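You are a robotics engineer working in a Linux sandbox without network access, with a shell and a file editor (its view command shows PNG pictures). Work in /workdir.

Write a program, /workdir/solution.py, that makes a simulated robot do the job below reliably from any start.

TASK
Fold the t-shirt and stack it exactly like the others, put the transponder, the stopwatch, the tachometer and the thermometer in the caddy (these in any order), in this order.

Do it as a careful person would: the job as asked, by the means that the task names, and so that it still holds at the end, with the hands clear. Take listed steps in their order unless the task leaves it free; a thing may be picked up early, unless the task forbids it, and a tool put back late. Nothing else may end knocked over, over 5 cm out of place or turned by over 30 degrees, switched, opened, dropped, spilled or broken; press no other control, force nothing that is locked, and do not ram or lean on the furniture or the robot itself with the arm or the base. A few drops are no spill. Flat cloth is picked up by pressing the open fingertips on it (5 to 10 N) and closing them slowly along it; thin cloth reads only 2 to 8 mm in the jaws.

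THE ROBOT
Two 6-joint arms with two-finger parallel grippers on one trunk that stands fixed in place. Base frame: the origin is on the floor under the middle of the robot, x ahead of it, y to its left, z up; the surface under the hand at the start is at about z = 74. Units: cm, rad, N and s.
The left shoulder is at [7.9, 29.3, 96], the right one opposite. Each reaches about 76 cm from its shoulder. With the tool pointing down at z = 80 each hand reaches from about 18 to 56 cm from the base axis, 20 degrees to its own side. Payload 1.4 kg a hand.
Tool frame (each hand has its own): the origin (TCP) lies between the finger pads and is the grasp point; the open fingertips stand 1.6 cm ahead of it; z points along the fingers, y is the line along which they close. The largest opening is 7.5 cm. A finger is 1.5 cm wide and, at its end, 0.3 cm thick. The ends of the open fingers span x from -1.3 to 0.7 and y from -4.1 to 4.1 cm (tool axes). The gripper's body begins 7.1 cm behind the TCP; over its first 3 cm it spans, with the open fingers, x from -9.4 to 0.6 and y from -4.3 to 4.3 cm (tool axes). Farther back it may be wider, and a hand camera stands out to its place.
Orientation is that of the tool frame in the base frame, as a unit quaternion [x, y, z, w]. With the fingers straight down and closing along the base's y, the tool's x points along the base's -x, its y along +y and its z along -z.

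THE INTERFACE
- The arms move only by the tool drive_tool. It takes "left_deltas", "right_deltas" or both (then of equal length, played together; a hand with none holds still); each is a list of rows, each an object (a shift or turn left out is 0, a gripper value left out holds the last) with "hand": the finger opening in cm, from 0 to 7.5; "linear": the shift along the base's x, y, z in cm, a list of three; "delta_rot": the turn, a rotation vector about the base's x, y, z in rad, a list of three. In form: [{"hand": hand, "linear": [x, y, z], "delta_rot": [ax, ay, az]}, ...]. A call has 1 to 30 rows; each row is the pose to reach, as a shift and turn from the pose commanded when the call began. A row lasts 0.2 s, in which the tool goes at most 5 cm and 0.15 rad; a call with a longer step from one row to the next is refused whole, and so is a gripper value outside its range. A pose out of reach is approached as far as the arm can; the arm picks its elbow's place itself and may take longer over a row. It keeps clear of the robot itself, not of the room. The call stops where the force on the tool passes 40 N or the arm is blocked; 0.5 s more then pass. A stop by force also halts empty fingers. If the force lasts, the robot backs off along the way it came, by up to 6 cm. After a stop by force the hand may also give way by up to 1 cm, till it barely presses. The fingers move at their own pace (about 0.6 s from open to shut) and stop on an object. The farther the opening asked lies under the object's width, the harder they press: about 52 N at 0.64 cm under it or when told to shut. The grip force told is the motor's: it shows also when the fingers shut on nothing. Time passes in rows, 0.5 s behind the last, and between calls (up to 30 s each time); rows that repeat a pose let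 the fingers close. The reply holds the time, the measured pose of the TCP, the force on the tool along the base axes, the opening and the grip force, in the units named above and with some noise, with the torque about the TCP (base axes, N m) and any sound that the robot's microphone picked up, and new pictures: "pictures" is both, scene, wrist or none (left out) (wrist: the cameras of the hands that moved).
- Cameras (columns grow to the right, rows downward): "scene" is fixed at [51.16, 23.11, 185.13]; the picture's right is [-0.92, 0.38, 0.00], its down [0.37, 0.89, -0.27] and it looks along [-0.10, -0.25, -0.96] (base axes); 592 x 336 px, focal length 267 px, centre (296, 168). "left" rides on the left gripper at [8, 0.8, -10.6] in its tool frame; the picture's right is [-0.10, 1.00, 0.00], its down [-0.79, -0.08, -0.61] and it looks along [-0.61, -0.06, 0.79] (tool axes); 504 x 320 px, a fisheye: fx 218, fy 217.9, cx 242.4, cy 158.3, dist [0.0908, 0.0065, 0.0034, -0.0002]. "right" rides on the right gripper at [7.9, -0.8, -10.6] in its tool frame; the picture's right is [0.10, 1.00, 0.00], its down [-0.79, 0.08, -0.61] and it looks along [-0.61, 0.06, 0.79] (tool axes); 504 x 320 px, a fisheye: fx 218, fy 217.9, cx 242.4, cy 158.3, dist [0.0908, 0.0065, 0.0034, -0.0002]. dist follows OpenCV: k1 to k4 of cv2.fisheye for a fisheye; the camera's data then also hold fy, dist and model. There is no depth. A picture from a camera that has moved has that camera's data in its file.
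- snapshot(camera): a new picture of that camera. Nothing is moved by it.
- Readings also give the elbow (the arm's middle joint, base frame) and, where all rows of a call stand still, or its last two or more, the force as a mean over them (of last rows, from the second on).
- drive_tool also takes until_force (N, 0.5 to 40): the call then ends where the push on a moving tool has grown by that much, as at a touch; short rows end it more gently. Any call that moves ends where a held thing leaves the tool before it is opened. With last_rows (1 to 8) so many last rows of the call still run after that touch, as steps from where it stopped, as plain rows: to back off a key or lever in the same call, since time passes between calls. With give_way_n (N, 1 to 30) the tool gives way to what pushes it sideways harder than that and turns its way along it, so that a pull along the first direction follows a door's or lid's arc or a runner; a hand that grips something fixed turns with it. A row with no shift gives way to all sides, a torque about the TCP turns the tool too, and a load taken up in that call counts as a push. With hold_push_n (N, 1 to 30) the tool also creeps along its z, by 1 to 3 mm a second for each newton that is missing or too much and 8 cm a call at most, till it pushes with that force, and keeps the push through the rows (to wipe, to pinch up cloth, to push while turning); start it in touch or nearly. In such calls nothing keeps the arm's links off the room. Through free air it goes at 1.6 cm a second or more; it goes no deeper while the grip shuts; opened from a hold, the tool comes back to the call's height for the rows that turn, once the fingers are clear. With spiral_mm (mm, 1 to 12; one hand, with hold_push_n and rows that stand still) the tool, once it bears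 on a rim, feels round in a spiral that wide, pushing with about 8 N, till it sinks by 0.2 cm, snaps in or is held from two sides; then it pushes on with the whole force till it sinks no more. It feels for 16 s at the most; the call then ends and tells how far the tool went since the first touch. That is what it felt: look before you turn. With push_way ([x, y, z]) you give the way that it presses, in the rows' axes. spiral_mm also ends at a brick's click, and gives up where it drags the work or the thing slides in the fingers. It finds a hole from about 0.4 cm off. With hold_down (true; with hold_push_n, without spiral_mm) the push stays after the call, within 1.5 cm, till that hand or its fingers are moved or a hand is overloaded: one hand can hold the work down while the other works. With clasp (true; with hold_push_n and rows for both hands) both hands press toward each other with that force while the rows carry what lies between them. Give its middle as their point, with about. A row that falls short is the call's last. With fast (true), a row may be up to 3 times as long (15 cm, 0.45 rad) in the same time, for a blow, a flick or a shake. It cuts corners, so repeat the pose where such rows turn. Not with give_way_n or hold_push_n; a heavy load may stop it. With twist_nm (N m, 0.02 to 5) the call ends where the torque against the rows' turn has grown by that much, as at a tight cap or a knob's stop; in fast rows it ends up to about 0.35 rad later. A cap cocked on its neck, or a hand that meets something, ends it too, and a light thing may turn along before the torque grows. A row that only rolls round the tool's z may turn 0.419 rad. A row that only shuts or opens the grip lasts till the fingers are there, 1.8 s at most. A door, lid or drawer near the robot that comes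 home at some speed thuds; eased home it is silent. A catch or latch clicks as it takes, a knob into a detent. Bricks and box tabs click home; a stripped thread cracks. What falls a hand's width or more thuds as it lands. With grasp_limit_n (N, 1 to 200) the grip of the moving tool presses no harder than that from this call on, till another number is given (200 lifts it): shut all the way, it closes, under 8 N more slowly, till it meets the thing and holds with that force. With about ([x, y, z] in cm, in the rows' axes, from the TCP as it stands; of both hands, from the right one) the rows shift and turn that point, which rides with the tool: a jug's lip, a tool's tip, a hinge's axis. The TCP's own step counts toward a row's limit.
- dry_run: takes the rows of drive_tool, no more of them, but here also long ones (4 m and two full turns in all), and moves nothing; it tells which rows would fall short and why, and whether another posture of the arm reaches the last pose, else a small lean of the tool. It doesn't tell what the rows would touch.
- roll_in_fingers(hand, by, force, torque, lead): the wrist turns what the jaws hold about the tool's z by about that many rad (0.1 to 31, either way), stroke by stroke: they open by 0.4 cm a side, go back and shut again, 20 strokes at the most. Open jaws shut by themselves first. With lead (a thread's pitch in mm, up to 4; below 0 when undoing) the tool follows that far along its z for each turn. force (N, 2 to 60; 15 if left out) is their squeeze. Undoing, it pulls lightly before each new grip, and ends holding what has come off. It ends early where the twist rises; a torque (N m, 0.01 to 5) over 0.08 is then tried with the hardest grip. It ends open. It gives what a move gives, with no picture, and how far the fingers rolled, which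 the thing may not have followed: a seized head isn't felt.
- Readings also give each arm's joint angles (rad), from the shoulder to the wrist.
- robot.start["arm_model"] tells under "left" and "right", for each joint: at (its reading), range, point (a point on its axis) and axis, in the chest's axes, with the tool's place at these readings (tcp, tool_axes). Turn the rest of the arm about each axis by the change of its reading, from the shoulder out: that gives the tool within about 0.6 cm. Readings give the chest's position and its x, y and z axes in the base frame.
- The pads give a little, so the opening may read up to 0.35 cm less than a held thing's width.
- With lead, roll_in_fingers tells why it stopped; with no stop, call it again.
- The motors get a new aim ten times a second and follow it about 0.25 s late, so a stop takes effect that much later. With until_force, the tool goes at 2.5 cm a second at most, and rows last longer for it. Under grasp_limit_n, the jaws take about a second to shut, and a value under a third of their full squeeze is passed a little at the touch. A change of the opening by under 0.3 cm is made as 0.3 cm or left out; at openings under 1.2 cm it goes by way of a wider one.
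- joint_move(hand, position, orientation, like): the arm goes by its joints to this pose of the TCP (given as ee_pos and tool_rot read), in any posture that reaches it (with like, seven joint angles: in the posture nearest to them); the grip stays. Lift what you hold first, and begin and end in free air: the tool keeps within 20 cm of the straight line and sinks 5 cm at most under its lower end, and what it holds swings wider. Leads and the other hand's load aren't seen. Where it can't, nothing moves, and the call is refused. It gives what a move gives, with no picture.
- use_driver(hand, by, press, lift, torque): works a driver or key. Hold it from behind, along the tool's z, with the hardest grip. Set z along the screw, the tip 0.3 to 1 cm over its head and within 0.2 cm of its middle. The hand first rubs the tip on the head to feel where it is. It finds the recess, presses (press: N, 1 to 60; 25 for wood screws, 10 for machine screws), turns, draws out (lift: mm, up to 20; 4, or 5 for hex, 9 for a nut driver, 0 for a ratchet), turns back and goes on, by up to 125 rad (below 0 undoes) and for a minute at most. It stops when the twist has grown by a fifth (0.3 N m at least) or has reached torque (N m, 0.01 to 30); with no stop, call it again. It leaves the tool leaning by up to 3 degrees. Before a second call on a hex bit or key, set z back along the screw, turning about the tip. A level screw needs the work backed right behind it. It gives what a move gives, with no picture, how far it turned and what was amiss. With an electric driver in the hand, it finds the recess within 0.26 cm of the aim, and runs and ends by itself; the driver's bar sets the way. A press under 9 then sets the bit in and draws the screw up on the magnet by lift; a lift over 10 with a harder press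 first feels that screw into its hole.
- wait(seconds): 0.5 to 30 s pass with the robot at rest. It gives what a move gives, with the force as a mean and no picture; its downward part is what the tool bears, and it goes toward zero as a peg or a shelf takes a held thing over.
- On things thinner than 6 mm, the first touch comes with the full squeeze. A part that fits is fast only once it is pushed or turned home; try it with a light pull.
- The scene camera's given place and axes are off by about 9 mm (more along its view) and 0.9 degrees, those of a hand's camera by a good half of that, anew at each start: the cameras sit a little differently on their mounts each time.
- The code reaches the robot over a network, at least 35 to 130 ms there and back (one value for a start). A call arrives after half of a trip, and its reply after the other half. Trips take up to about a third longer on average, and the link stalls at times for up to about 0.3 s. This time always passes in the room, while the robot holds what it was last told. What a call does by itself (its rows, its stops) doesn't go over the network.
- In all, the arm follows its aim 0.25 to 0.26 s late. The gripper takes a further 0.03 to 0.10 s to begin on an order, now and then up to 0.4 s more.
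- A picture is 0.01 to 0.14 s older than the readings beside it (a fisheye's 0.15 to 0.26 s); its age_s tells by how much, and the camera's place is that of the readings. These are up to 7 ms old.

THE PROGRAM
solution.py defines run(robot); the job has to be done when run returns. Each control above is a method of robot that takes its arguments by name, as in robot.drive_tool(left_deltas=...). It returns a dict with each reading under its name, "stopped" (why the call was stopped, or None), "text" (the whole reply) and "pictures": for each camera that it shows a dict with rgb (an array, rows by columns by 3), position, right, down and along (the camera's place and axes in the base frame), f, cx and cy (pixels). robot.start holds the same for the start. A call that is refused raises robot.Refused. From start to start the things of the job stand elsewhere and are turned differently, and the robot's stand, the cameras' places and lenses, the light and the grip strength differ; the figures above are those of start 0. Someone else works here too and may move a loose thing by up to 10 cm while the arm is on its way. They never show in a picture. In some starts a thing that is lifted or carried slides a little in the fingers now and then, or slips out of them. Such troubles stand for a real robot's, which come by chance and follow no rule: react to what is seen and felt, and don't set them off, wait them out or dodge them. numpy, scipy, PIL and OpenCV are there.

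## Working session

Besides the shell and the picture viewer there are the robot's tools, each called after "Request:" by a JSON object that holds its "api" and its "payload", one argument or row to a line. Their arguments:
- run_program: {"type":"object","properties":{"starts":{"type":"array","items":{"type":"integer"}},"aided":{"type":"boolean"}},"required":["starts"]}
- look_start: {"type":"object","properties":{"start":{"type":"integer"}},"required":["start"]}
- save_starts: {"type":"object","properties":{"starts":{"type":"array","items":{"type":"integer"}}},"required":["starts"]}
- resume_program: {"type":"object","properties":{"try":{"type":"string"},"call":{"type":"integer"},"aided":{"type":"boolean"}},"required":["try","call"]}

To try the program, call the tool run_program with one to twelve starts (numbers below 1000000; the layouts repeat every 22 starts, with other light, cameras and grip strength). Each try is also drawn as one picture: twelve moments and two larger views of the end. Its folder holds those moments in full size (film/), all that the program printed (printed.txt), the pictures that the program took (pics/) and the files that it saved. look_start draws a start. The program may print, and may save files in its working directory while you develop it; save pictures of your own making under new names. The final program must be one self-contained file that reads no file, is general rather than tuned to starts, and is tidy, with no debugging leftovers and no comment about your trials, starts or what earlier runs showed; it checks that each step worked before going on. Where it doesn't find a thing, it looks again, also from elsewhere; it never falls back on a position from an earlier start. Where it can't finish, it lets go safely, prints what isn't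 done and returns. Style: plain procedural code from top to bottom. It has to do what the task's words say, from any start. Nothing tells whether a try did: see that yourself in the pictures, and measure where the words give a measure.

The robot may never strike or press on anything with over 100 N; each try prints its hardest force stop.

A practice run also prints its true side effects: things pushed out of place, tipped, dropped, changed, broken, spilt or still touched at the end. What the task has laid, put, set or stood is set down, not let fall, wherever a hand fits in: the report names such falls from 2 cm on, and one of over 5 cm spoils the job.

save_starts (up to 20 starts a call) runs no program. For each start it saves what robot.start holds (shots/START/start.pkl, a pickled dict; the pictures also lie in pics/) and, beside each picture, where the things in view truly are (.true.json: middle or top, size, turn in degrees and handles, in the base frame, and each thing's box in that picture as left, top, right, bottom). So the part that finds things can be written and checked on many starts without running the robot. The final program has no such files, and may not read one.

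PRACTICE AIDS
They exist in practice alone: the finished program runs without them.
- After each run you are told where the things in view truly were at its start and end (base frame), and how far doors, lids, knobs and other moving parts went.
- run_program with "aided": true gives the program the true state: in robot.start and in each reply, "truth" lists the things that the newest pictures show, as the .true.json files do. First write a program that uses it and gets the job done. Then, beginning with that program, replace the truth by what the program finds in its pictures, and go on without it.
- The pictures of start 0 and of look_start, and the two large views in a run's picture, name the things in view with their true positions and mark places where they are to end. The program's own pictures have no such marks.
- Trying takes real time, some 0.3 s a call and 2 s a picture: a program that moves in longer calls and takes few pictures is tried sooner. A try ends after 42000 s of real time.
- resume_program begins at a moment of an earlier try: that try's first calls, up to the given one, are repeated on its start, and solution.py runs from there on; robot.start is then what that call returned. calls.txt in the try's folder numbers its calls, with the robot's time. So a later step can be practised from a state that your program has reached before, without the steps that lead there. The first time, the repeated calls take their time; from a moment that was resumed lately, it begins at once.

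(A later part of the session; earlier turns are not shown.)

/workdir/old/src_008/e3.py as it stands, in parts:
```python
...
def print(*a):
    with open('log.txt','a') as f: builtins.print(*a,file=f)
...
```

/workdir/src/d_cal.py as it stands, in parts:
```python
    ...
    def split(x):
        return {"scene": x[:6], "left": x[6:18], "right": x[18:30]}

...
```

Request:
{"api": "run_program", "payload": {
  "starts": [10,11,12,13,14,15,16,17,18,19,20,21],
  "aided": true
}}

```text
start 10: the program ran to its end; ended at 467 s after 333 calls; force stops 0; side effects: none; picture: runs/018_start10/film.png
truly, at the start (base frame, cm): orange club t-shirt middle [43.9, 12.5, 77.5], its own corners (two of the hem, then the upper outer ends) [[35.8, 12.9, 74.2], [43.4, 14.8, 74.1], [45.6, 2.7, 74.1], [37.8, 19.8, 74.3]], the middle of its top edge [53.0, 7.2, 74.1], 17% lying open; transponder middle [43.1, 40.7, 74.8], turned -5.0 degrees; race caddy top [28.2, 46.7, 74.4], turned -90.0 degrees; stopwatch middle [44.0, 50.7, 74.8], turned -44.0 degrees; tachometer middle [66.4, 47.5, 74.9], turned 44.0 degrees; thermometer middle [52.1, 35.9, 74.9], turned -164.0 degrees; caddy middle [28.2, 46.7, 75.7], turned -90.0 degrees; folded club t-shirt middle [30.6, -21.0, 77.1], turned -87.0 degrees; folded club t-shirt middle [30.6, -21.6, 75.0], turned -89.0 degrees
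truly, at the end (base frame, cm): orange club t-shirt middle [44.2, 7.7, 74.9], its own corners (two of the hem, then the upper outer ends) [[27.7, 30.0, 74.2], [60.8, 30.5, 74.2], [66.9, 0.0, 74.1], [20.1, -3.2, 76.5]], the middle of its top edge [41.9, -4.6, 74.1], 78% lying open; transponder middle [32.7, 42.5, 75.2], turned 91.0 degrees; race caddy top [28.9, 46.6, 74.4], turned -89.0 degrees; stopwatch middle [26.3, 43.2, 75.2], turned 1.0 degrees; tachometer middle [25.7, 49.5, 75.3], turned -178.0 degrees; thermometer middle [32.0, 49.2, 75.3], turned 2.0 degrees; folded club t-shirt middle [30.6, -21.0, 77.1], turned -87.0 degrees; folded club t-shirt middle [30.6, -21.6, 75.0], turned -89.0 degrees; caddy middle [28.9, 46.6, 75.7], turned -89.0 degrees
Not done: time

start 11: the program ran to its end; ended at 477 s after 362 calls; force stops 0; side effects: none; picture: runs/018_start11/film.png
truly, at the start (base frame, cm): orange club t-shirt middle [42.1, -4.5, 77.5], its own corners (two of the hem, then the upper outer ends) [[50.2, -5.0, 74.2], [42.6, -6.8, 74.1], [40.4, 5.3, 74.1], [48.2, -11.8, 74.3]], the middle of its top edge [33.0, 0.8, 74.1], 17% lying open; transponder middle [51.3, 21.9, 74.8], turned 65.0 degrees; race caddy top [28.2, 31.7, 74.4], turned -90.0 degrees; stopwatch middle [69.4, 28.3, 74.8], turned 88.0 degrees; tachometer middle [43.7, 43.1, 74.9], turned 36.0 degrees; thermometer middle [59.5, 22.5, 74.9], turned -110.0 degrees; caddy middle [28.2, 31.7, 75.7], turned -90.0 degrees; folded club t-shirt middle [29.7, -39.5, 77.1], turned -91.0 degrees; folded club t-shirt middle [29.5, -40.5, 75.0], turned -94.0 degrees
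truly, at the end (base frame, cm): orange club t-shirt middle [44.4, -13.3, 75.3], its own corners (two of the hem, then the upper outer ends) [[42.1, -23.2, 76.6], [48.4, -26.5, 74.2], [48.5, -12.9, 75.6], [41.4, -11.5, 77.1]], the middle of its top edge [45.2, -24.4, 74.2], 25% lying open; transponder middle [31.8, 29.2, 75.2], turned 89.0 degrees; race caddy top [28.2, 31.8, 74.4], turned -90.0 degrees; stopwatch middle [25.4, 29.3, 75.2], turned 178.0 degrees; tachometer middle [24.8, 35.9, 75.3], turned 180.0 degrees; thermometer middle [31.1, 35.6, 75.3], turned 0.0 degrees; caddy middle [28.2, 31.8, 75.7], turned -90.0 degrees; folded club t-shirt middle [29.7, -39.5, 77.1], turned -91.0 degrees; folded club t-shirt middle [29.5, -40.5, 75.0], turned -94.0 degrees
Not done: time

start 12: the program ran to its end; ended at 463 s after 316 calls; force stops 0; side effects: none; picture: runs/018_start12/film.png
truly, at the start (base frame, cm): orange club t-shirt middle [42.0, 2.7, 77.7], its own corners (two of the hem, then the upper outer ends) [[40.8, 9.5, 74.2], [43.8, 5.0, 74.2], [43.0, -8.3, 74.1], [35.7, 4.1, 74.5]], the middle of its top edge [41.3, -0.7, 79.8], 17% lying open; transponder middle [45.9, 30.0, 74.8], turned -88.0 degrees; race caddy top [28.2, 36.7, 74.4], turned -90.0 degrees; stopwatch middle [44.7, 37.9, 74.8], turned 149.0 degrees; tachometer middle [66.9, 32.7, 74.9], turned -13.0 degrees; thermometer middle [53.4, 23.9, 74.9], turned -122.0 degrees; caddy middle [28.2, 36.7, 75.7], turned -90.0 degrees; folded club t-shirt middle [30.1, -34.0, 77.1], turned -85.0 degrees; folded club t-shirt middle [30.3, -34.5, 75.0], turned -88.0 degrees
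truly, at the end (base frame, cm): orange club t-shirt middle [42.6, -8.2, 75.7], its own corners (two of the hem, then the upper outer ends) [[39.0, -13.5, 75.6], [44.0, -16.1, 75.8], [48.3, -5.9, 76.4], [40.2, -11.3, 76.9]], the middle of its top edge [41.7, -21.0, 74.3], 24% lying open; transponder middle [31.5, 33.6, 75.2], turned 91.0 degrees; race caddy top [28.2, 36.7, 74.4], turned -90.0 degrees; stopwatch middle [25.5, 33.7, 75.2], turned -177.0 degrees; tachometer middle [24.8, 40.6, 75.3], turned 0.0 degrees; thermometer middle [30.8, 40.2, 75.3], turned 0.0 degrees; folded club t-shirt middle [30.1, -34.0, 77.1], turned -85.0 degrees; folded club t-shirt middle [30.3, -34.5, 75.0], turned -88.0 degrees; caddy middle [28.2, 36.7, 75.7], turned -90.0 degrees
Not done: time

start 13: the program ran to its end; ended at 515 s after 362 calls; force stops 0; side effects: none; picture: runs/018_start13/film.png
truly, at the start (base frame, cm): orange club t-shirt middle [42.1, -4.5, 77.5], its own corners (two of the hem, then the upper outer ends) [[50.2, -5.0, 74.2], [42.6, -6.8, 74.1], [40.4, 5.3, 74.1], [48.2, -11.8, 74.3]], the middle of its top edge [33.0, 0.8, 74.1], 17% lying open; transponder middle [41.9, 23.9, 74.8], turned -97.0 degrees; race caddy top [28.2, 31.7, 74.4], turned -90.0 degrees; stopwatch middle [52.1, 37.2, 74.8], turned -30.0 degrees; tachometer middle [65.7, 27.5, 74.9], turned -84.0 degrees; thermometer middle [48.0, 23.3, 74.9], turned -143.0 degrees; caddy middle [28.2, 31.7, 75.7], turned -90.0 degrees; folded club t-shirt middle [30.0, -40.2, 77.1], turned -87.0 degrees; folded club t-shirt middle [30.0, -40.8, 75.0], turned -89.0 degrees
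truly, at the end (base frame, cm): orange club t-shirt middle [45.2, -15.1, 75.7], its own corners (two of the hem, then the upper outer ends) [[46.5, -26.2, 74.5], [50.1, -24.9, 77.8], [49.2, -12.5, 76.0], [44.7, -9.7, 76.2]], the middle of its top edge [42.6, -24.9, 74.1], 23% lying open; transponder middle [31.4, 28.2, 75.2], turned 89.0 degrees; race caddy top [28.2, 31.7, 74.4], turned -90.0 degrees; stopwatch middle [24.7, 28.9, 75.2], turned -5.0 degrees; tachometer middle [24.7, 35.6, 75.3], turned -1.0 degrees; thermometer middle [30.5, 34.7, 75.3], turned -3.0 degrees; caddy middle [28.2, 31.7, 75.7], turned -90.0 degrees; folded club t-shirt middle [30.0, -40.2, 77.1], turned -87.0 degrees; folded club t-shirt middle [30.0, -40.8, 75.0], turned -89.0 degrees
truly, parts that move: bit case lid turns from 0 (shut) to 180 (open) degrees: 180 at the start, 180 to 180 on the way, 180 at the end
Not done: time

start 14: the program ran to its end; ended at 438 s after 298 calls; force stops 0; side effects: none; picture: runs/018_start14/film.png
truly, at the start (base frame, cm): orange club t-shirt middle [42.0, -2.3, 77.7], its own corners (two of the hem, then the upper outer ends) [[40.8, 4.5, 74.2], [43.8, 0.0, 74.2], [43.0, -13.3, 74.1], [35.7, -0.9, 74.5]], the middle of its top edge [41.3, -5.7, 79.8], 17% lying open; transponder middle [56.2, 19.4, 74.8], turned -24.0 degrees; race caddy top [28.2, 31.7, 74.4], turned -90.0 degrees; stopwatch middle [47.8, 42.8, 74.8], turned 82.0 degrees; tachometer middle [51.5, 33.6, 74.9], turned -3.0 degrees; thermometer middle [61.8, 23.6, 74.9], turned 178.0 degrees; caddy middle [28.2, 31.7, 75.7], turned -90.0 degrees; folded club t-shirt middle [30.1, -42.8, 77.1], turned -89.0 degrees
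truly, at the end (base frame, cm): orange club t-shirt middle [45.2, -5.0, 74.7], its own corners (two of the hem, then the upper outer ends) [[32.3, 19.4, 74.5], [58.9, 18.4, 74.2], [64.7, -10.8, 74.6], [29.0, -8.5, 76.3]], the middle of its top edge [45.3, -23.9, 74.4], 82% lying open; transponder middle [30.6, 28.6, 75.2], turned 89.0 degrees; race caddy top [27.9, 31.7, 74.4], turned -90.0 degrees; stopwatch middle [24.0, 28.8, 75.2], turned -160.0 degrees; tachometer middle [23.2, 36.0, 75.3], turned -1.0 degrees; thermometer middle [30.1, 34.2, 75.3], turned 176.0 degrees; caddy middle [27.9, 31.7, 75.7], turned -90.0 degrees; folded club t-shirt middle [30.1, -42.8, 77.1], turned -89.0 degrees; folded club t-shirt middle [29.9, -43.6, 75.0], turned -91.0 degrees
truly, parts that move: bit case lid turns from 0 (shut) to 180 (open) degrees: 180 at the start, 180 to 180 on the way, 180 at the end
Not done: time

start 15: the program ran to its end; ended at 422 s after 278 calls; force stops 0; side effects: club tee is still touched; picture: runs/018_start15/film.png
truly, at the start (base frame, cm): orange club t-shirt middle [42.0, 2.7, 77.7], its own corners (two of the hem, then the upper outer ends) [[40.8, 9.5, 74.2], [43.8, 5.0, 74.2], [43.0, -8.3, 74.1], [35.7, 4.1, 74.5]], the middle of its top edge [41.3, -0.7, 79.8], 17% lying open; transponder middle [42.2, 29.0, 74.8], turned -161.0 degrees; race caddy top [28.2, 36.7, 74.4], turned -90.0 degrees; stopwatch middle [47.4, 44.8, 74.8], turned -168.0 degrees; tachometer middle [57.9, 39.3, 74.9], turned -87.0 degrees; thermometer middle [49.7, 28.8, 74.9], turned -40.0 degrees; caddy middle [28.2, 36.7, 75.7], turned -90.0 degrees; folded club t-shirt middle [30.1, -37.8, 77.1], turned -89.0 degrees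; folded club t-shirt middle [29.9, -38.6, 75.0], turned -91.0 degrees
truly, at the end (base frame, cm): orange club t-shirt middle [21.6, -14.5, 85.9], its own corners (two of the hem, then the upper outer ends) [[34.6, -7.2, 74.4], [20.9, -16.5, 74.2], [21.3, -14.1, 101.0], [28.6, -13.4, 75.5]], the middle of its top edge [24.8, -11.1, 91.5], 13% lying open; transponder middle [31.6, 32.5, 75.2], turned -89.0 degrees; race caddy top [28.2, 36.7, 74.4], turned -90.0 degrees; stopwatch middle [47.4, 44.8, 74.8], turned -168.0 degrees; tachometer middle [57.9, 39.3, 74.9], turned -87.0 degrees; thermometer middle [31.2, 39.1, 75.3], turned 0.0 degrees; folded club t-shirt middle [29.6, -38.4, 77.1], turned -92.0 degrees; caddy middle [28.2, 36.7, 75.7], turned -90.0 degrees; folded club t-shirt middle [29.9, -38.6, 75.0], turned -91.0 degrees
truly, parts that move: bit case lid turns from 0 (shut) to 180 (open) degrees: 180 at the start, 180 to 180 on the way, 180 at the end
Not done: time
Not done: time

start 16: the program ran to its end; ended at 429 s after 298 calls; force stops 0; side effects: none; picture: runs/018_start16/film.png
truly, at the start (base frame, cm): orange club t-shirt middle [44.0, 5.3, 77.7], its own corners (two of the hem, then the upper outer ends) [[45.2, -1.5, 74.2], [42.2, 2.9, 74.2], [43.0, 16.3, 74.1], [50.3, 3.9, 74.5]], the middle of its top edge [44.7, 8.7, 79.8], 16% lying open; transponder middle [44.6, 36.3, 74.8], turned -58.0 degrees; race caddy top [28.2, 41.7, 74.4], turned -90.0 degrees; stopwatch middle [62.5, 38.0, 74.8], turned -42.0 degrees; tachometer middle [42.8, 50.6, 74.9], turned 33.0 degrees; thermometer middle [52.1, 33.4, 74.9], turned -68.0 degrees; caddy middle [28.2, 41.7, 75.7], turned -90.0 degrees;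 folded club t-shirt middle [29.4, -30.2, 77.1], turned -87.0 degrees; folded club t-shirt middle [29.5, -30.8, 75.0], turned -89.0 degrees
truly, at the end (base frame, cm): orange club t-shirt middle [45.2, 5.3, 74.5], its own corners (two of the hem, then the upper outer ends) [[29.7, 29.1, 75.3], [60.0, 29.4, 74.2], [69.6, -5.2, 74.2], [23.5, -1.8, 75.5]], the middle of its top edge [44.5, -15.4, 74.3], 91% lying open; transponder middle [31.5, 37.9, 75.2], turned 91.0 degrees; race caddy top [28.2, 41.7, 74.4], turned -90.0 degrees; stopwatch middle [25.2, 38.7, 75.2], turned 0.0 degrees; tachometer middle [24.9, 45.1, 75.3], turned -180.0 degrees; thermometer middle [31.2, 45.0, 75.3], turned 1.0 degrees; folded club t-shirt middle [29.4, -30.2, 77.1], turned -87.0 degrees; folded club t-shirt middle [29.5, -30.8, 75.0], turned -89.0 degrees; caddy middle [28.2, 41.7, 75.7], turned -90.0 degrees
Not done: time

start 17: the program ran to its end; ended at 409 s after 296 calls; force stops 0; side effects: none; picture: runs/018_start17/film.png
truly, at the start (base frame, cm): orange club t-shirt middle [47.0, -2.3, 77.7], its own corners (two of the hem, then the upper outer ends) [[45.8, 4.5, 74.2], [48.8, 0.0, 74.2], [48.0, -13.3, 74.1], [40.7, -0.9, 74.5]], the middle of its top edge [46.3, -5.7, 79.8], 17% lying open; transponder middle [47.2, 23.6, 74.8], turned -81.0 degrees; race caddy top [33.2, 31.7, 74.4], turned -90.0 degrees; stopwatch middle [52.3, 41.1, 74.8], turned -121.0 degrees; tachometer middle [55.1, 31.9, 74.9], turned -57.0 degrees; thermometer middle [56.5, 19.5, 74.9], turned -156.0 degrees; caddy middle [33.2, 31.7, 75.7], turned -90.0 degrees; folded club t-shirt middle [34.7, -37.3, 77.1], turned -85.0 degrees; folded club t-shirt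 middle [34.9, -37.7, 75.0], turned -87.0 degrees
truly, at the end (base frame, cm): orange club t-shirt middle [48.4, -6.2, 75.0], its own corners (two of the hem, then the upper outer ends) [[29.1, 13.7, 75.2], [58.2, 16.2, 74.6], [63.8, -9.2, 74.7], [27.5, -11.4, 75.1]], the middle of its top edge [50.2, -21.9, 74.2], 72% lying open; transponder middle [37.4, 27.6, 75.2], turned 91.0 degrees; race caddy top [33.2, 31.9, 74.4], turned -90.0 degrees; stopwatch middle [31.0, 28.6, 75.2], turned 0.0 degrees; tachometer middle [30.2, 34.9, 75.3], turned -1.0 degrees; thermometer middle [36.6, 34.3, 75.3], turned 0.0 degrees; caddy middle [33.2, 31.9, 75.7], turned -90.0 degrees; folded club t-shirt middle [34.7, -37.3, 77.1], turned -85.0 degrees; folded club t-shirt middle [34.9, -37.7, 75.0], turned -87.0 degrees
Not done: time

start 18: the program ran to its end; ended at 436 s after 304 calls; force stops 0; side effects: none; picture: runs/018_start18/film.png
truly, at the start (base frame, cm): orange club t-shirt middle [42.1, 5.5, 77.5], its own corners (two of the hem, then the upper outer ends) [[50.2, 5.0, 74.2], [42.6, 3.2, 74.1], [40.4, 15.3, 74.1], [48.2, -1.8, 74.3]], the middle of its top edge [33.0, 10.8, 74.1], 17% lying open; transponder middle [45.7, 36.2, 74.8], turned 90.0 degrees; race caddy top [28.2, 41.7, 74.4], turned -90.0 degrees; stopwatch middle [46.4, 50.7, 74.8], turned 16.0 degrees; tachometer middle [63.7, 41.1, 74.9], turned -45.0 degrees; thermometer middle [62.3, 32.1, 74.9], turned 152.0 degrees; caddy middle [28.2, 41.7, 75.7], turned -90.0 degrees; folded club t-shirt middle [29.9, -27.5, 77.1], turned -87.0 degrees; folded club t-shirt middle [29.9, -28.1, 75.0], turned -89.0 degrees
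truly, at the end (base frame, cm): orange club t-shirt middle [45.1, 6.8, 74.6], its own corners (two of the hem, then the upper outer ends) [[30.6, 31.4, 74.9], [59.7, 30.1, 74.2], [67.3, -2.4, 74.1], [30.3, -1.3, 77.1]], the middle of its top edge [44.8, -13.2, 74.2], 85% lying open; transponder middle [32.5, 37.6, 75.2], turned 90.0 degrees; race caddy top [28.2, 41.7, 74.4], turned -90.0 degrees; stopwatch middle [25.2, 38.8, 75.2], turned 0.0 degrees; tachometer middle [25.1, 45.4, 75.3], turned 0.0 degrees; thermometer middle [31.5, 43.6, 75.3], turned -180.0 degrees; folded club t-shirt middle [29.9, -27.5, 77.1], turned -87.0 degrees; folded club t-shirt middle [29.9, -28.1, 75.0], turned -89.0 degrees; caddy middle [28.2, 41.7, 75.7], turned -90.0 degrees
Not done: time

start 19: the program ran to its end; ended at 354 s after 242 calls; force stops 0; side effects: none; picture: runs/018_start19/film.png
truly, at the start (base frame, cm): orange club t-shirt middle [42.1, 5.5, 77.5], its own corners (two of the hem, then the upper outer ends) [[50.2, 5.0, 74.2], [42.6, 3.2, 74.1], [40.4, 15.3, 74.1], [48.2, -1.8, 74.3]], the middle of its top edge [33.0, 10.8, 74.1], 17% lying open; transponder middle [47.6, 34.7, 74.8], turned 74.0 degrees; race caddy top [28.2, 41.7, 74.4], turned -90.0 degrees; stopwatch middle [43.3, 43.0, 74.8], turned -100.0 degrees; tachometer middle [55.9, 48.2, 74.9], turned 155.0 degrees; thermometer middle [58.5, 35.2, 74.9], turned -58.0 degrees; caddy middle [28.2, 41.7, 75.7], turned -90.0 degrees; folded club t-shirt middle [30.1, -32.8, 77.1], turned -89.0 degrees; folded club t-shirt middle [29.9, -33.6, 75.0], turned -91.0 degrees
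truly, at the end (base frame, cm): orange club t-shirt middle [47.3, 6.2, 74.7], its own corners (two of the hem, then the upper outer ends) [[30.5, 29.7, 74.9], [60.2, 30.7, 74.2], [67.4, -2.7, 74.1], [28.3, -0.5, 77.2]], the middle of its top edge [47.3, -13.6, 74.2], 85% lying open; transponder middle [32.5, 37.2, 75.2], turned 91.0 degrees; race caddy top [28.9, 41.8, 74.4], turned -90.0 degrees; stopwatch middle [26.0, 38.5, 75.2], turned 1.0 degrees; tachometer middle [25.0, 44.5, 75.3], turned -180.0 degrees; thermometer middle [31.7, 43.7, 75.3], turned 0.0 degrees; folded club t-shirt middle [30.1, -32.8, 77.1], turned -89.0 degrees; folded club t-shirt middle [29.9, -33.6, 75.0], turned -91.0 degrees; caddy middle [28.9, 41.8, 75.7], turned -90.0 degrees
truly, parts that move: bit case lid turns from 0 (shut) to 180 (open) degrees: 180 at the start, 180 to 180 on the way, 180 at the end
Not done: time

start 20: the program ran to its end; ended at 439 s after 314 calls; force stops 0; side effects: none; picture: runs/018_start20/film.png
truly, at the start (base frame, cm): orange club t-shirt middle [44.0, -4.7, 77.7], its own corners (two of the hem, then the upper outer ends) [[45.2, -11.5, 74.2], [42.2, -7.0, 74.2], [43.0, 6.3, 74.1], [50.3, -6.1, 74.5]], the middle of its top edge [44.7, -1.3, 79.8], 16% lying open; transponder middle [44.9, 24.9, 74.8], turned -119.0 degrees; race caddy top [28.2, 31.7, 74.4], turned -90.0 degrees; stopwatch middle [68.3, 37.4, 74.8], turned 25.0 degrees; tachometer middle [44.5, 34.4, 74.9], turned 54.0 degrees; thermometer middle [53.0, 24.9, 74.9], turned -45.0 degrees; caddy middle [28.2, 31.7, 75.7], turned -90.0 degrees; folded club t-shirt middle [29.3, -42.6, 77.1], turned -90.0 degrees; folded club t-shirt middle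 [29.1, -43.5, 75.0], turned -93.0 degrees
truly, at the end (base frame, cm): orange club t-shirt middle [45.5, -7.1, 74.8], its own corners (two of the hem, then the upper outer ends) [[30.3, 16.6, 74.2], [59.4, 15.5, 74.2], [69.1, -21.8, 74.8], [22.9, -11.5, 74.1]], the middle of its top edge [43.9, -25.0, 74.3], 80% lying open; transponder middle [30.7, 28.7, 75.7], turned -88.0 degrees; race caddy top [28.2, 31.7, 74.4], turned -90.0 degrees; stopwatch middle [24.2, 29.2, 75.2], turned 177.0 degrees; tachometer middle [23.8, 35.9, 75.3], turned -178.0 degrees; thermometer middle [30.2, 36.3, 76.6], turned 2.0 degrees; caddy middle [28.2, 31.7, 75.7], turned -90.0 degrees; folded club t-shirt middle [29.0, -42.8, 77.1], turned -89.0 degrees; folded club t-shirt middle [28.7, -43.2, 75.0], turned -88.0 degrees
truly, parts that move: bit case lid turns from 0 (shut) to 180 (open) degrees: 180 at the start, 180 to 180 on the way, 180 at the end
Not done: time

start 21: the program ran to its end; ended at 598 s after 441 calls; force stops 0; side effects: none; picture: runs/018_start21/film.png
truly, at the start (base frame, cm): orange club t-shirt middle [43.9, -2.5, 77.5], its own corners (two of the hem, then the upper outer ends) [[35.8, -2.1, 74.2], [43.4, -0.2, 74.1], [45.6, -12.3, 74.1], [37.8, 4.8, 74.3]], the middle of its top edge [53.0, -7.8, 74.1], 17% lying open; transponder middle [48.0, 25.8, 74.8], turned -82.0 degrees; race caddy top [28.2, 31.7, 74.4], turned -90.0 degrees; stopwatch middle [56.1, 42.5, 74.8], turned 132.0 degrees; tachometer middle [50.1, 33.9, 74.9], turned 12.0 degrees; thermometer middle [68.3, 23.1, 74.9], turned 106.0 degrees; caddy middle [28.2, 31.7, 75.7], turned -90.0 degrees; folded club t-shirt middle [30.7, -40.3, 77.1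], turned -86.0 degrees
truly, at the end (base frame, cm): orange club t-shirt middle [45.8, -3.0, 74.8], its own corners (two of the hem, then the upper outer ends) [[30.7, 21.2, 74.2], [58.6, 19.1, 74.2], [69.7, -16.1, 74.3], [21.1, -9.0, 74.7]], the middle of its top edge [45.2, -21.5, 74.2], 81% lying open; transponder middle [30.5, 28.8, 75.2], turned 93.0 degrees; race caddy top [28.0, 31.7, 74.4], turned -90.0 degrees; stopwatch middle [24.5, 30.0, 75.2], turned -177.0 degrees; tachometer middle [24.4, 35.8, 75.3], turned 180.0 degrees; thermometer middle [69.8, 17.3, 74.9], turned 68.0 degrees; caddy middle [28.0, 31.7, 75.7], turned -90.0 degrees; folded club t-shirt middle [30.7, -40.3, 77.1], turned -86.0 degrees; folded club t-shirt middle [30.8, -40.9, 75.0], turned -89.0 degrees
truly, parts that move: bit case lid turns from 0 (shut) to 180 (open) degrees: 180 at the start, 180 to 180 on the way, 180 at the end
Not done: time
Not done: not in the caddy: thermometer
```

```bash
cd /workdir; mkdir -p old/018 && cp src/* old/018/; cat > summ.py <<'E'
import sys,re
# compact flow of a run's log
run=sys.argv[1]
for s in sys.argv[2:]:
    out=[]
    for l in open(f'runs/{run}_start{s}/log.txt'):
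        l=l.strip()
        if l.startswith('#'):
            n=l.split()[0]; who=l.split()[3]
            if '!!' in l and 'caddy' not in who: out.append(f"{n}!{'/'.join(who.split('/')[-2:])}:"+re.sub(r"; the commanded.*|\(the readings.*|out of reach, approached as far as the arm can|\(1 is at the shoulder\)|[\[\]']","",l.split('!!')[1])[:70])
            last=n
            if 'caddy' not in who and 'overview' not in who: t=l.split()[1:3]
        elif l.startswith('LOOK'): out.append(f"|{last}")
        elif l.startswith('MATCH'): w=l.split(); out.append(f"a{float(w[3][:-1])%6.283:.1f} A{float(w[7]):.0f}{'U' if w[-1]=='True' else ''}")
        elif l.startswith('LENGTH'): out.append('L%.0f'%float(l.split()[1]))
        elif l.startswith('RELAY'): out.append('Ro' if l.endswith('True') else 'R')
        elif l.startswith('FLAT'): w=re.findall(r'[\d.]+',l); float(w[0])<60 and out.append('f'+','.join(f'{float(x):.0f}' for x in w))
        elif l.startswith(('FOLD','STACK')): out.append(l.split()[0])
        elif l.startswith(('PACKET','JUTS','PRINT','REFUSED')): out.append(l[:40])
        elif l.startswith('END'): out.append(l[:9])
    print(s,':',' '.join(out),*t)
E
python summ.py 018 10 11 12 13 14 15 16 17 18 19 20 21
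```

```text
10 : |#53 a1.7 A253 L52 |#66 a5.8 A1157U Ro |#75 a4.4 A1263 Ro |#82 a4.4 A1262U R |#89 a0.6 A1110U R |#96 a4.0 A1219U Ro |#103 a1.8 A1316 R #106!relay/glide: right hand : row 7 (row 7: the arm would meet the other arm; short by t=None real=6950
11 : |#59 a4.9 A267 L44 L54 |#81 a5.5 A1136 Ro |#88 a1.6 A1421 R |#96 a3.1 A1705U Ro |#103 a3.1 A1653 f0,32,0,0 FOLD |#109 FOLD |#115 FOLD |#121 PACKET 19.9 23.4 STACK t=None real=7323
12 : |#66 a0.2 A267 L53 |#79 a4.1 A1048 Ro |#86 a1.5 A1132 R |#93 a4.6 A1372 R |#100 a3.1 A1567 f24,76,0,0 Ro |#107 a3.1 A1618U Ro |#114 a3.1 A1603 f9,29,0,0 FOLD |#120 FOLD |#126 FOLD |#132 PACKET 18.4 23.9 t=None real=7005
13 : |#56 a4.9 A260 L50 |#69 a4.1 A1117 R |#76 a5.1 A694 L54 |#89 a5.5 A979 Ro |#96 a1.5 A1358 R |#103 a3.1 A1656U Ro |#110 a3.2 A1661 f0,4,0,0 FOLD |#116 FOLD |#122 FOLD |#128 PACKET 18.1 22.0 t=None real=7295
14 : |#54 a0.2 A242 L51 |#67 a1.6 A1178 R |#74 a3.2 A1252 Ro |#81 a3.2 A1429U Ro |#88 a3.1 A1486 f17,105,0,0 Ro |#95 a3.1 A1514U Ro |#102 a3.0 A1458 f41,114,0,2 Ro |#109 a3.1 A1452U Ro t=None real=6743
15 : |#39 a0.2 A262 L54 |#52 a1.6 A1198 R |#59 a3.2 A1360 R |#66 a3.1 A1383 Ro |#73 a3.2 A1352U Ro |#80 a3.1 A1472 f45,114,3,5 Ro |#87 a3.2 A1542U Ro |#94 a3.2 A1593 f1,54,2,1 FOLD |#100 FOLD |#106 FOLD |#112 PACKET 20.0 23.0 STACK JUTS [1.7 2.  3.2] END False L46 t=None real=7550
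16 : |#40 a3.3 A268 L39 L52 |#62 a6.0 A749 R |#69 a6.0 A1314 R #74!relay/glide: stopped in row 5 (left hand): the held thing left the tool |#77 a6.1 A1221 R |#84 a1.5 A1343 R |#91 a3.1 A1496 Ro |#98 a3.1 A1629U Ro t=None real=6980
17 : |#52 a0.2 A259 L44 L53 |#74 a4.2 A880 R |#81 a1.9 A1314 R |#88 a3.2 A1271 R |#95 a3.2 A1307 R |#102 a3.2 A1265 R |#109 a3.0 A1236 Ro |#116 a3.2 A1301 Ro t=None real=6770
18 : |#52 a4.9 A242 L46 |#65 a4.0 A1046 Ro |#72 a3.0 A1265U R |#79 a3.2 A1434U Ro |#86 a3.2 A1546 f3,27,0,52 R #87!relay/pinch: "stopped in row 23 (right hand): the arm was blocked (arm near the ro |#94 a3.1 A1495 R |#101 a3.1 A1529 f51,95,0,2 Ro |#108 a3.1 A1654U Ro t=None real=6731
19 : |#27 a5.0 A257 L46 |#40 a4.1 A1161 R |#47 a5.7 A826 L54 |#60 a5.0 A617 L54 |#73 a4.1 A996 Ro |#80 a4.0 A983 Ro |#87 a3.0 A1338U Ro t=None real=6707
20 : |#42 a3.3 A268 L39 L47 |#64 a5.9 A793 R |#71 a6.0 A1363 R |#80 a1.5 A1527 R |#88 a3.1 A1625 f37,50,0,0 R |#95 a3.0 A1526 R t=None real=6939
21 : #70!overview/withdraw: stopped in row 11 (left hand): the arm was blocked |#84 a2.9 A246 L41 L47 |#106 a5.2 A733 R |#113 a5.7 A1239U Ro |#120 a1.5 A1253 R |#129 a3.3 A1533 f20,71,0,58 R |#136 a3.0 A1477 f43,83,0,6 R t=None real=6891
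```

```bash
cd /workdir && export OMP_NUM_THREADS=1; python view6.py 018 7 4.3 14:67,74,81,88,95,102,109 15:52,59,66,73,80,87,94 17:74,81,88,95,102,109,116 18:65,72,79,86,94,101,108
```

```text
(no output)
```

View /workdir/v/s.png

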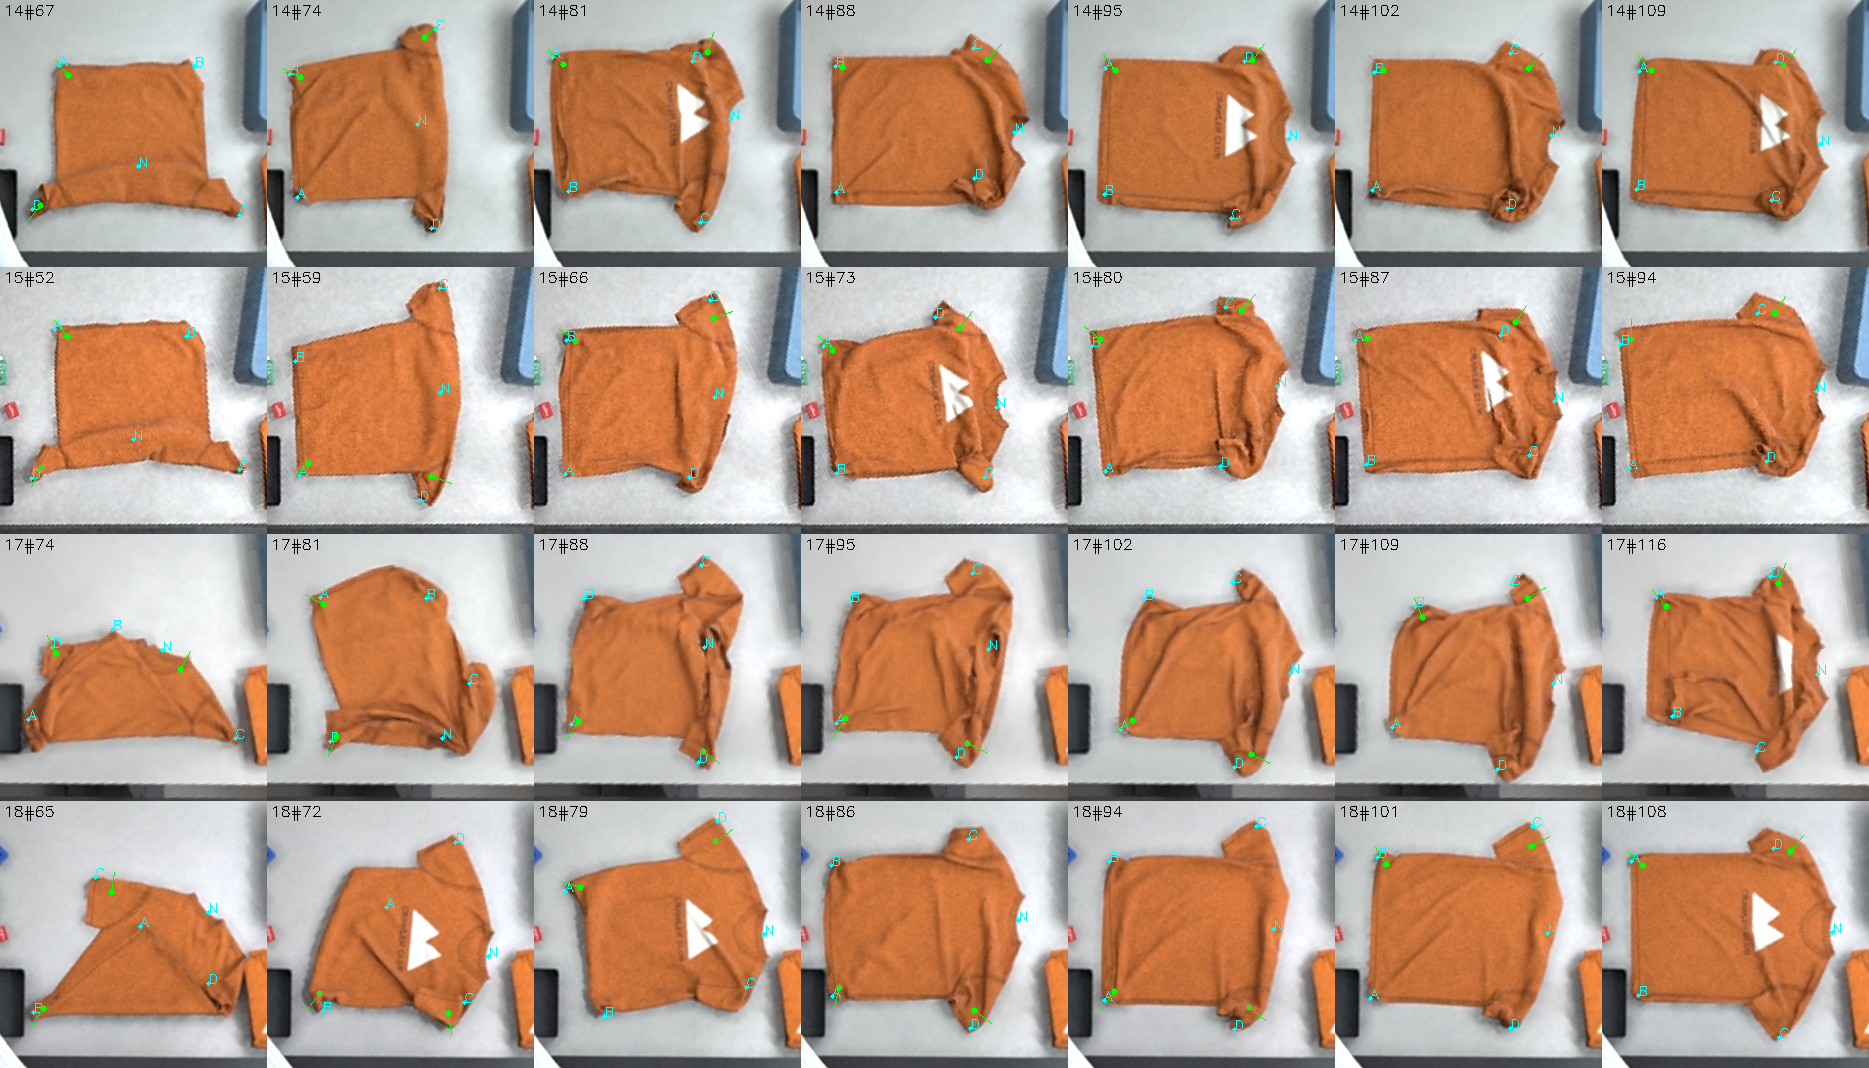

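```bash
cd /workdir && export OMP_NUM_THREADS=1; python view6.py 018 8 3.9 10:66,75,82,89,96,103 11:81,88 11:96,103 12:79,86,93,100,107,114 13:69,76,89,96,103,110 16:62,69 16:77,84,91,98 19:40,47,60,73 19:80,87 20:64,71,80,88,95 21:106 21:113,120,129,136 13:56 15:39 16:40 21:84
```

```text
(no output)
```

View /workdir/v/s.png

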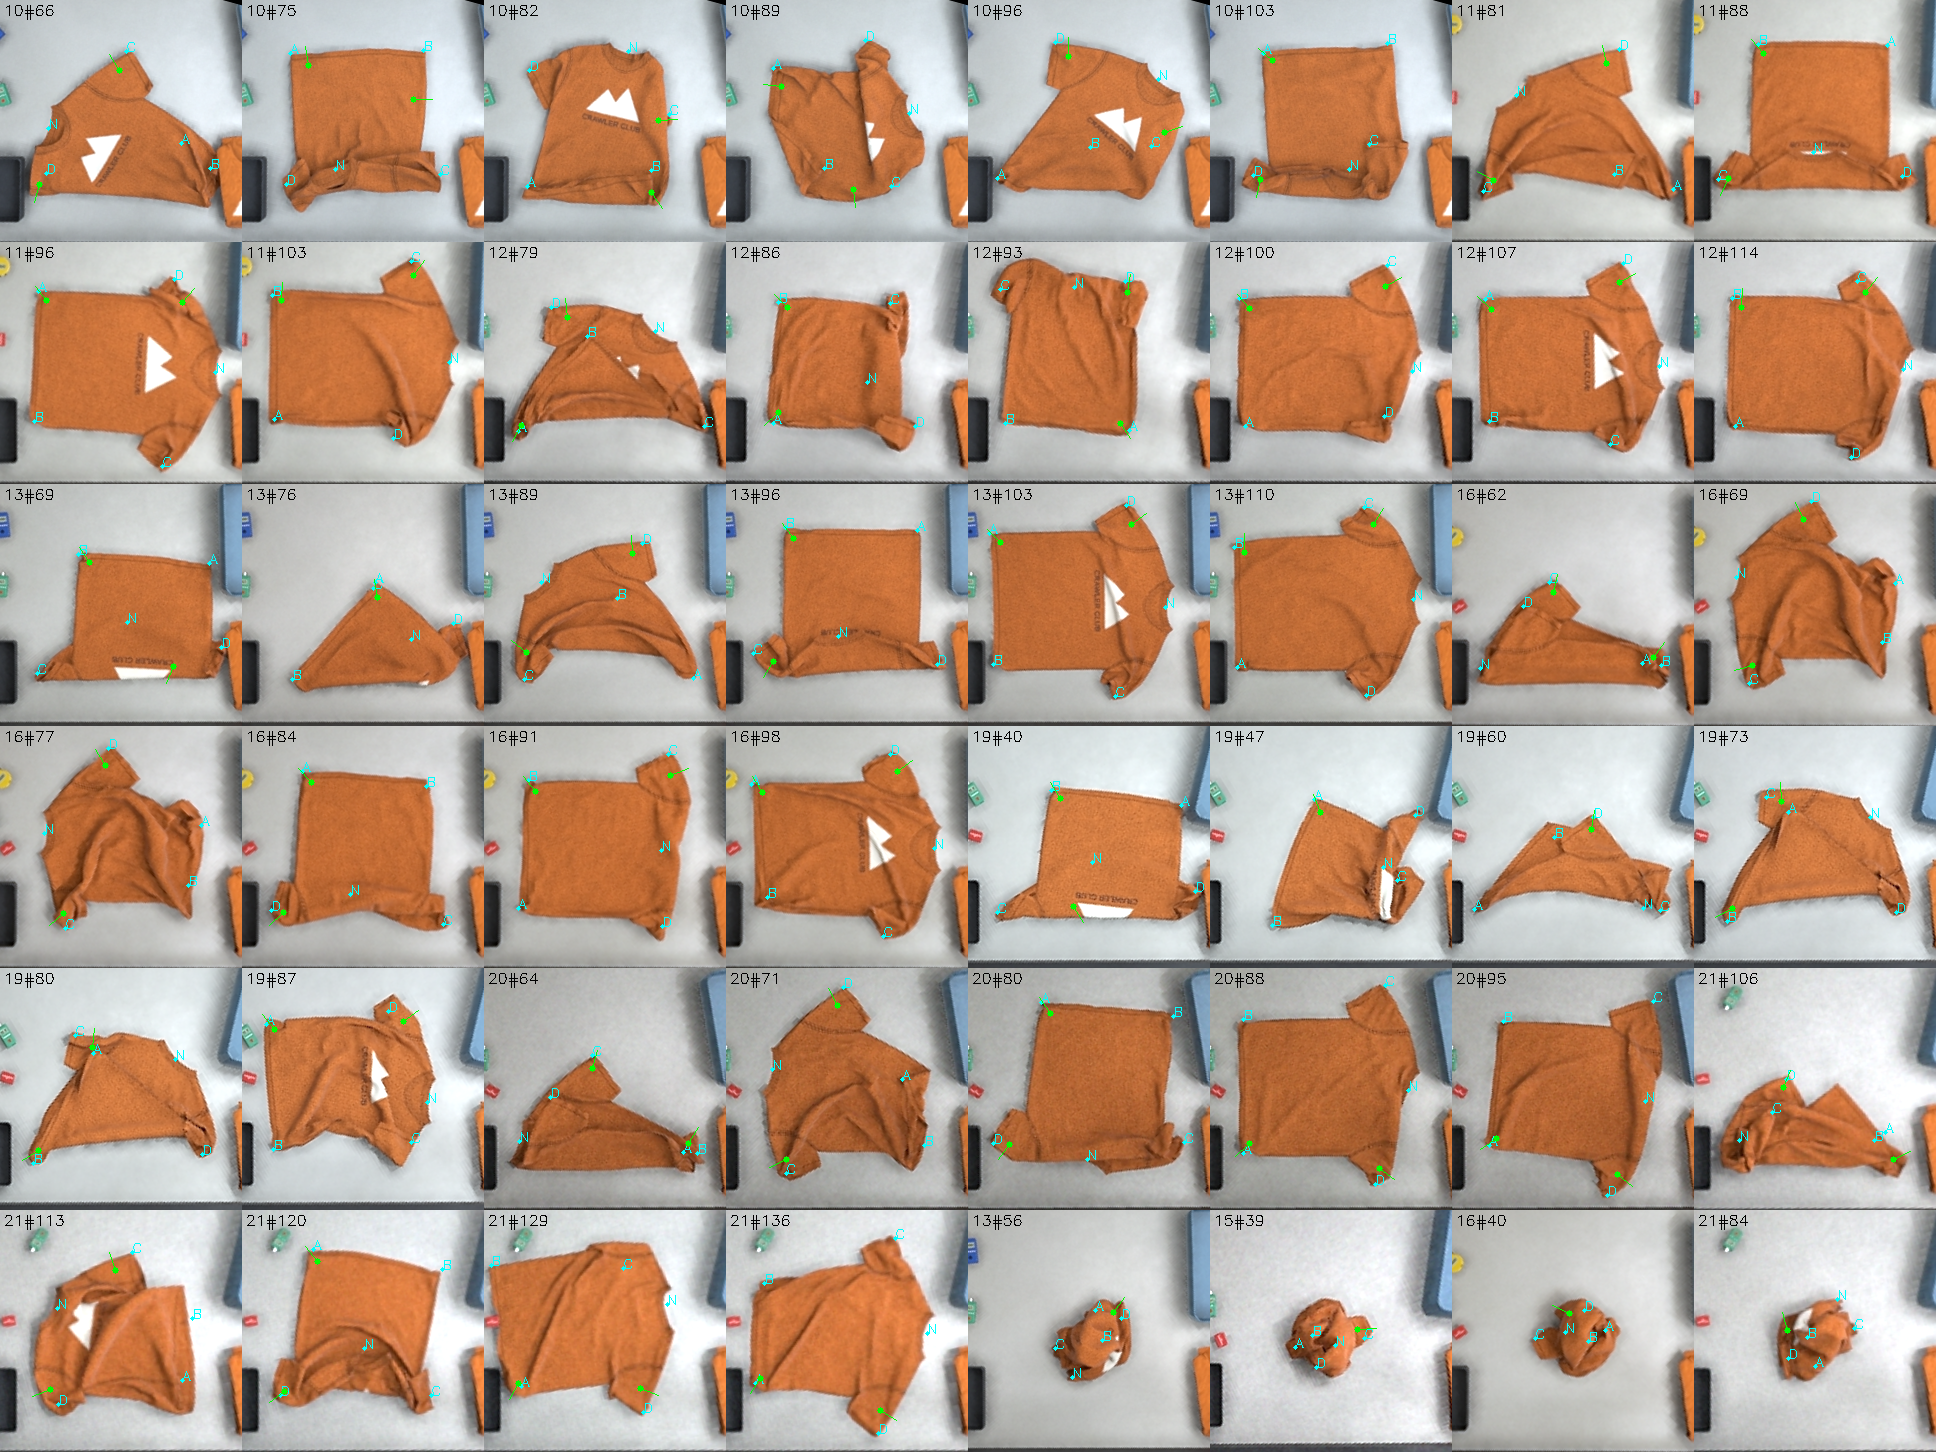

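```bash
cd /workdir && export OMP_NUM_THREADS=1; python view6.py 018 4 6.2 11:103,109,115,121 12:114,120,126,132 13:110,116,122,128 15:94,100,106,112; sed -n '/^PACKET/,$p' runs/018_start11/log.txt | head -24 | cut -c1-230
```

```text
PACKET 19.9 23.4
STACK length 23.3 width [-9.7 10.3] cost 0.86 {'left': 24.504174374442805, 'right': 25.41445801735166}
PINCH {'left': (array([36.3, -6.6]), -0.85, [0.39, 0.04, -0.92], 0.83), 'right': (array([52.1, -7.1]), -2.25, [0.27, -0.32, -0.91], -0.65)}
#122 t=291.9 real=6720 stack_packet/pinch L[33.  -4.2 76.8] F[-2  2  7] g6.75/0 R[53.7 -4.1 76.3] F[0 0 8] g6.84/0 
#123 t=294.5 real=6839 stack_packet/pinch L[31.6 -3.  75.8] F[-6  6 17] g0.0/42 R[52.3 -6.2 76.4] F[ 2  2 10] g0.6/46 
#124 t=297.2 real=6946 stack_packet/pinch L[33.8 -5.3 76.8] F[-2  2  9] g6.78/0 
#125 t=299.0 real=6999 stack_packet/pinch L[32.3 -3.5 75.8] F[-7  6 18] g0.0/45 
#126 t=301.4 real=7043 stack_packet/pinch/let_go L[30.2 -1.1 85.4] F[ 0  4 -1] g3.51/0 R[53.9 -4.  85.9] F[9 5 0] g3.51/0 
PINCH {'left': (array([36.3, -6.6]), -0.85, [0.39, 0.04, -0.92], 0.83), 'right': (array([52.1, -7.1]), -2.25, [0.27, -0.32, -0.91], -0.65)}
#127 t=305.2 real=7083 stack_packet/pinch L[32.8 -4.4 76.8] F[1 2 8] g6.78/0 R[53.6 -4.  76.3] F[0 0 6] g6.81/0 
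#128 t=307.5 real=7144 stack_packet/pinch L[31.6 -3.  75.8] F[-5  6 17] g0.0/45 R[52.2 -6.3 76.3] F[-6 -4  9] g0.54/51 
#129 t=310.2 real=7218 stack_packet/pinch L[33.8 -5.3 76.8] F[1 0 9] g6.75/0 
#130 t=312.0 real=7269 stack_packet/pinch L[32.3 -3.6 75.8] F[-6  6 20] g0.0/44 
#131 t=314.4 real=7317 stack_packet/pinch/let_go L[30.3 -0.9 85.5] F[-1  1 -2] g3.51/0 R[53.9 -4.1 85.8] F[-6 -5 -1] g3.54/0 
PLACES [([44.5, -25.86, 0.0], 0.0), ([44.5, 20.94, 3.14], 0.0)]
#132 t=317.3 real=7321 spread_shirt/look_at_shirt/withdraw L[ 21.9  36.4 100.7] F[ 0 -1 -2] g3.51/0 R[ 21.9 -42.  100.9] F[ 1 -1  0] g3.54/0 
#133 t=None real=7323 spread_shirt/look_at_shirt 
#134 t=319.2 real=7327 fill_caddy/look_at_instruments/overview/withdraw L[ 20.8  14.  103.1] F[-2  2 -2] g0.0/45 R[ 20.6 -14.  103. ] F[-2 -3 -2] g0.0/40 
#135 t=None real=7327 fill_caddy/look_at_instruments 
ITEMS sto[69.9 28.7]e[0.5 0.4]a2t0 tac[44.6 42.7]e[ 0.9 -0.4]a-2t0 the[54.8 35.6]e[-0.2  0.4]a-0t0 tra[51.1 28.7]e[0.1 0.5]a-6t0 cad[28. 33.]e[-0.2  1.2]a0t0
#136 t=322.3 real=7333 fill_caddy/take_instrument L[51.5 28.2 84.8] F[-8  0 -2] g7.5/0 
#137 t=323.3 real=7335 fill_caddy/take_instrument/settle 
#138 t=324.4 real=7336 fill_caddy/take_instrument/settle 
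#139 t=None real=7337 fill_caddy/take_instrument 
```

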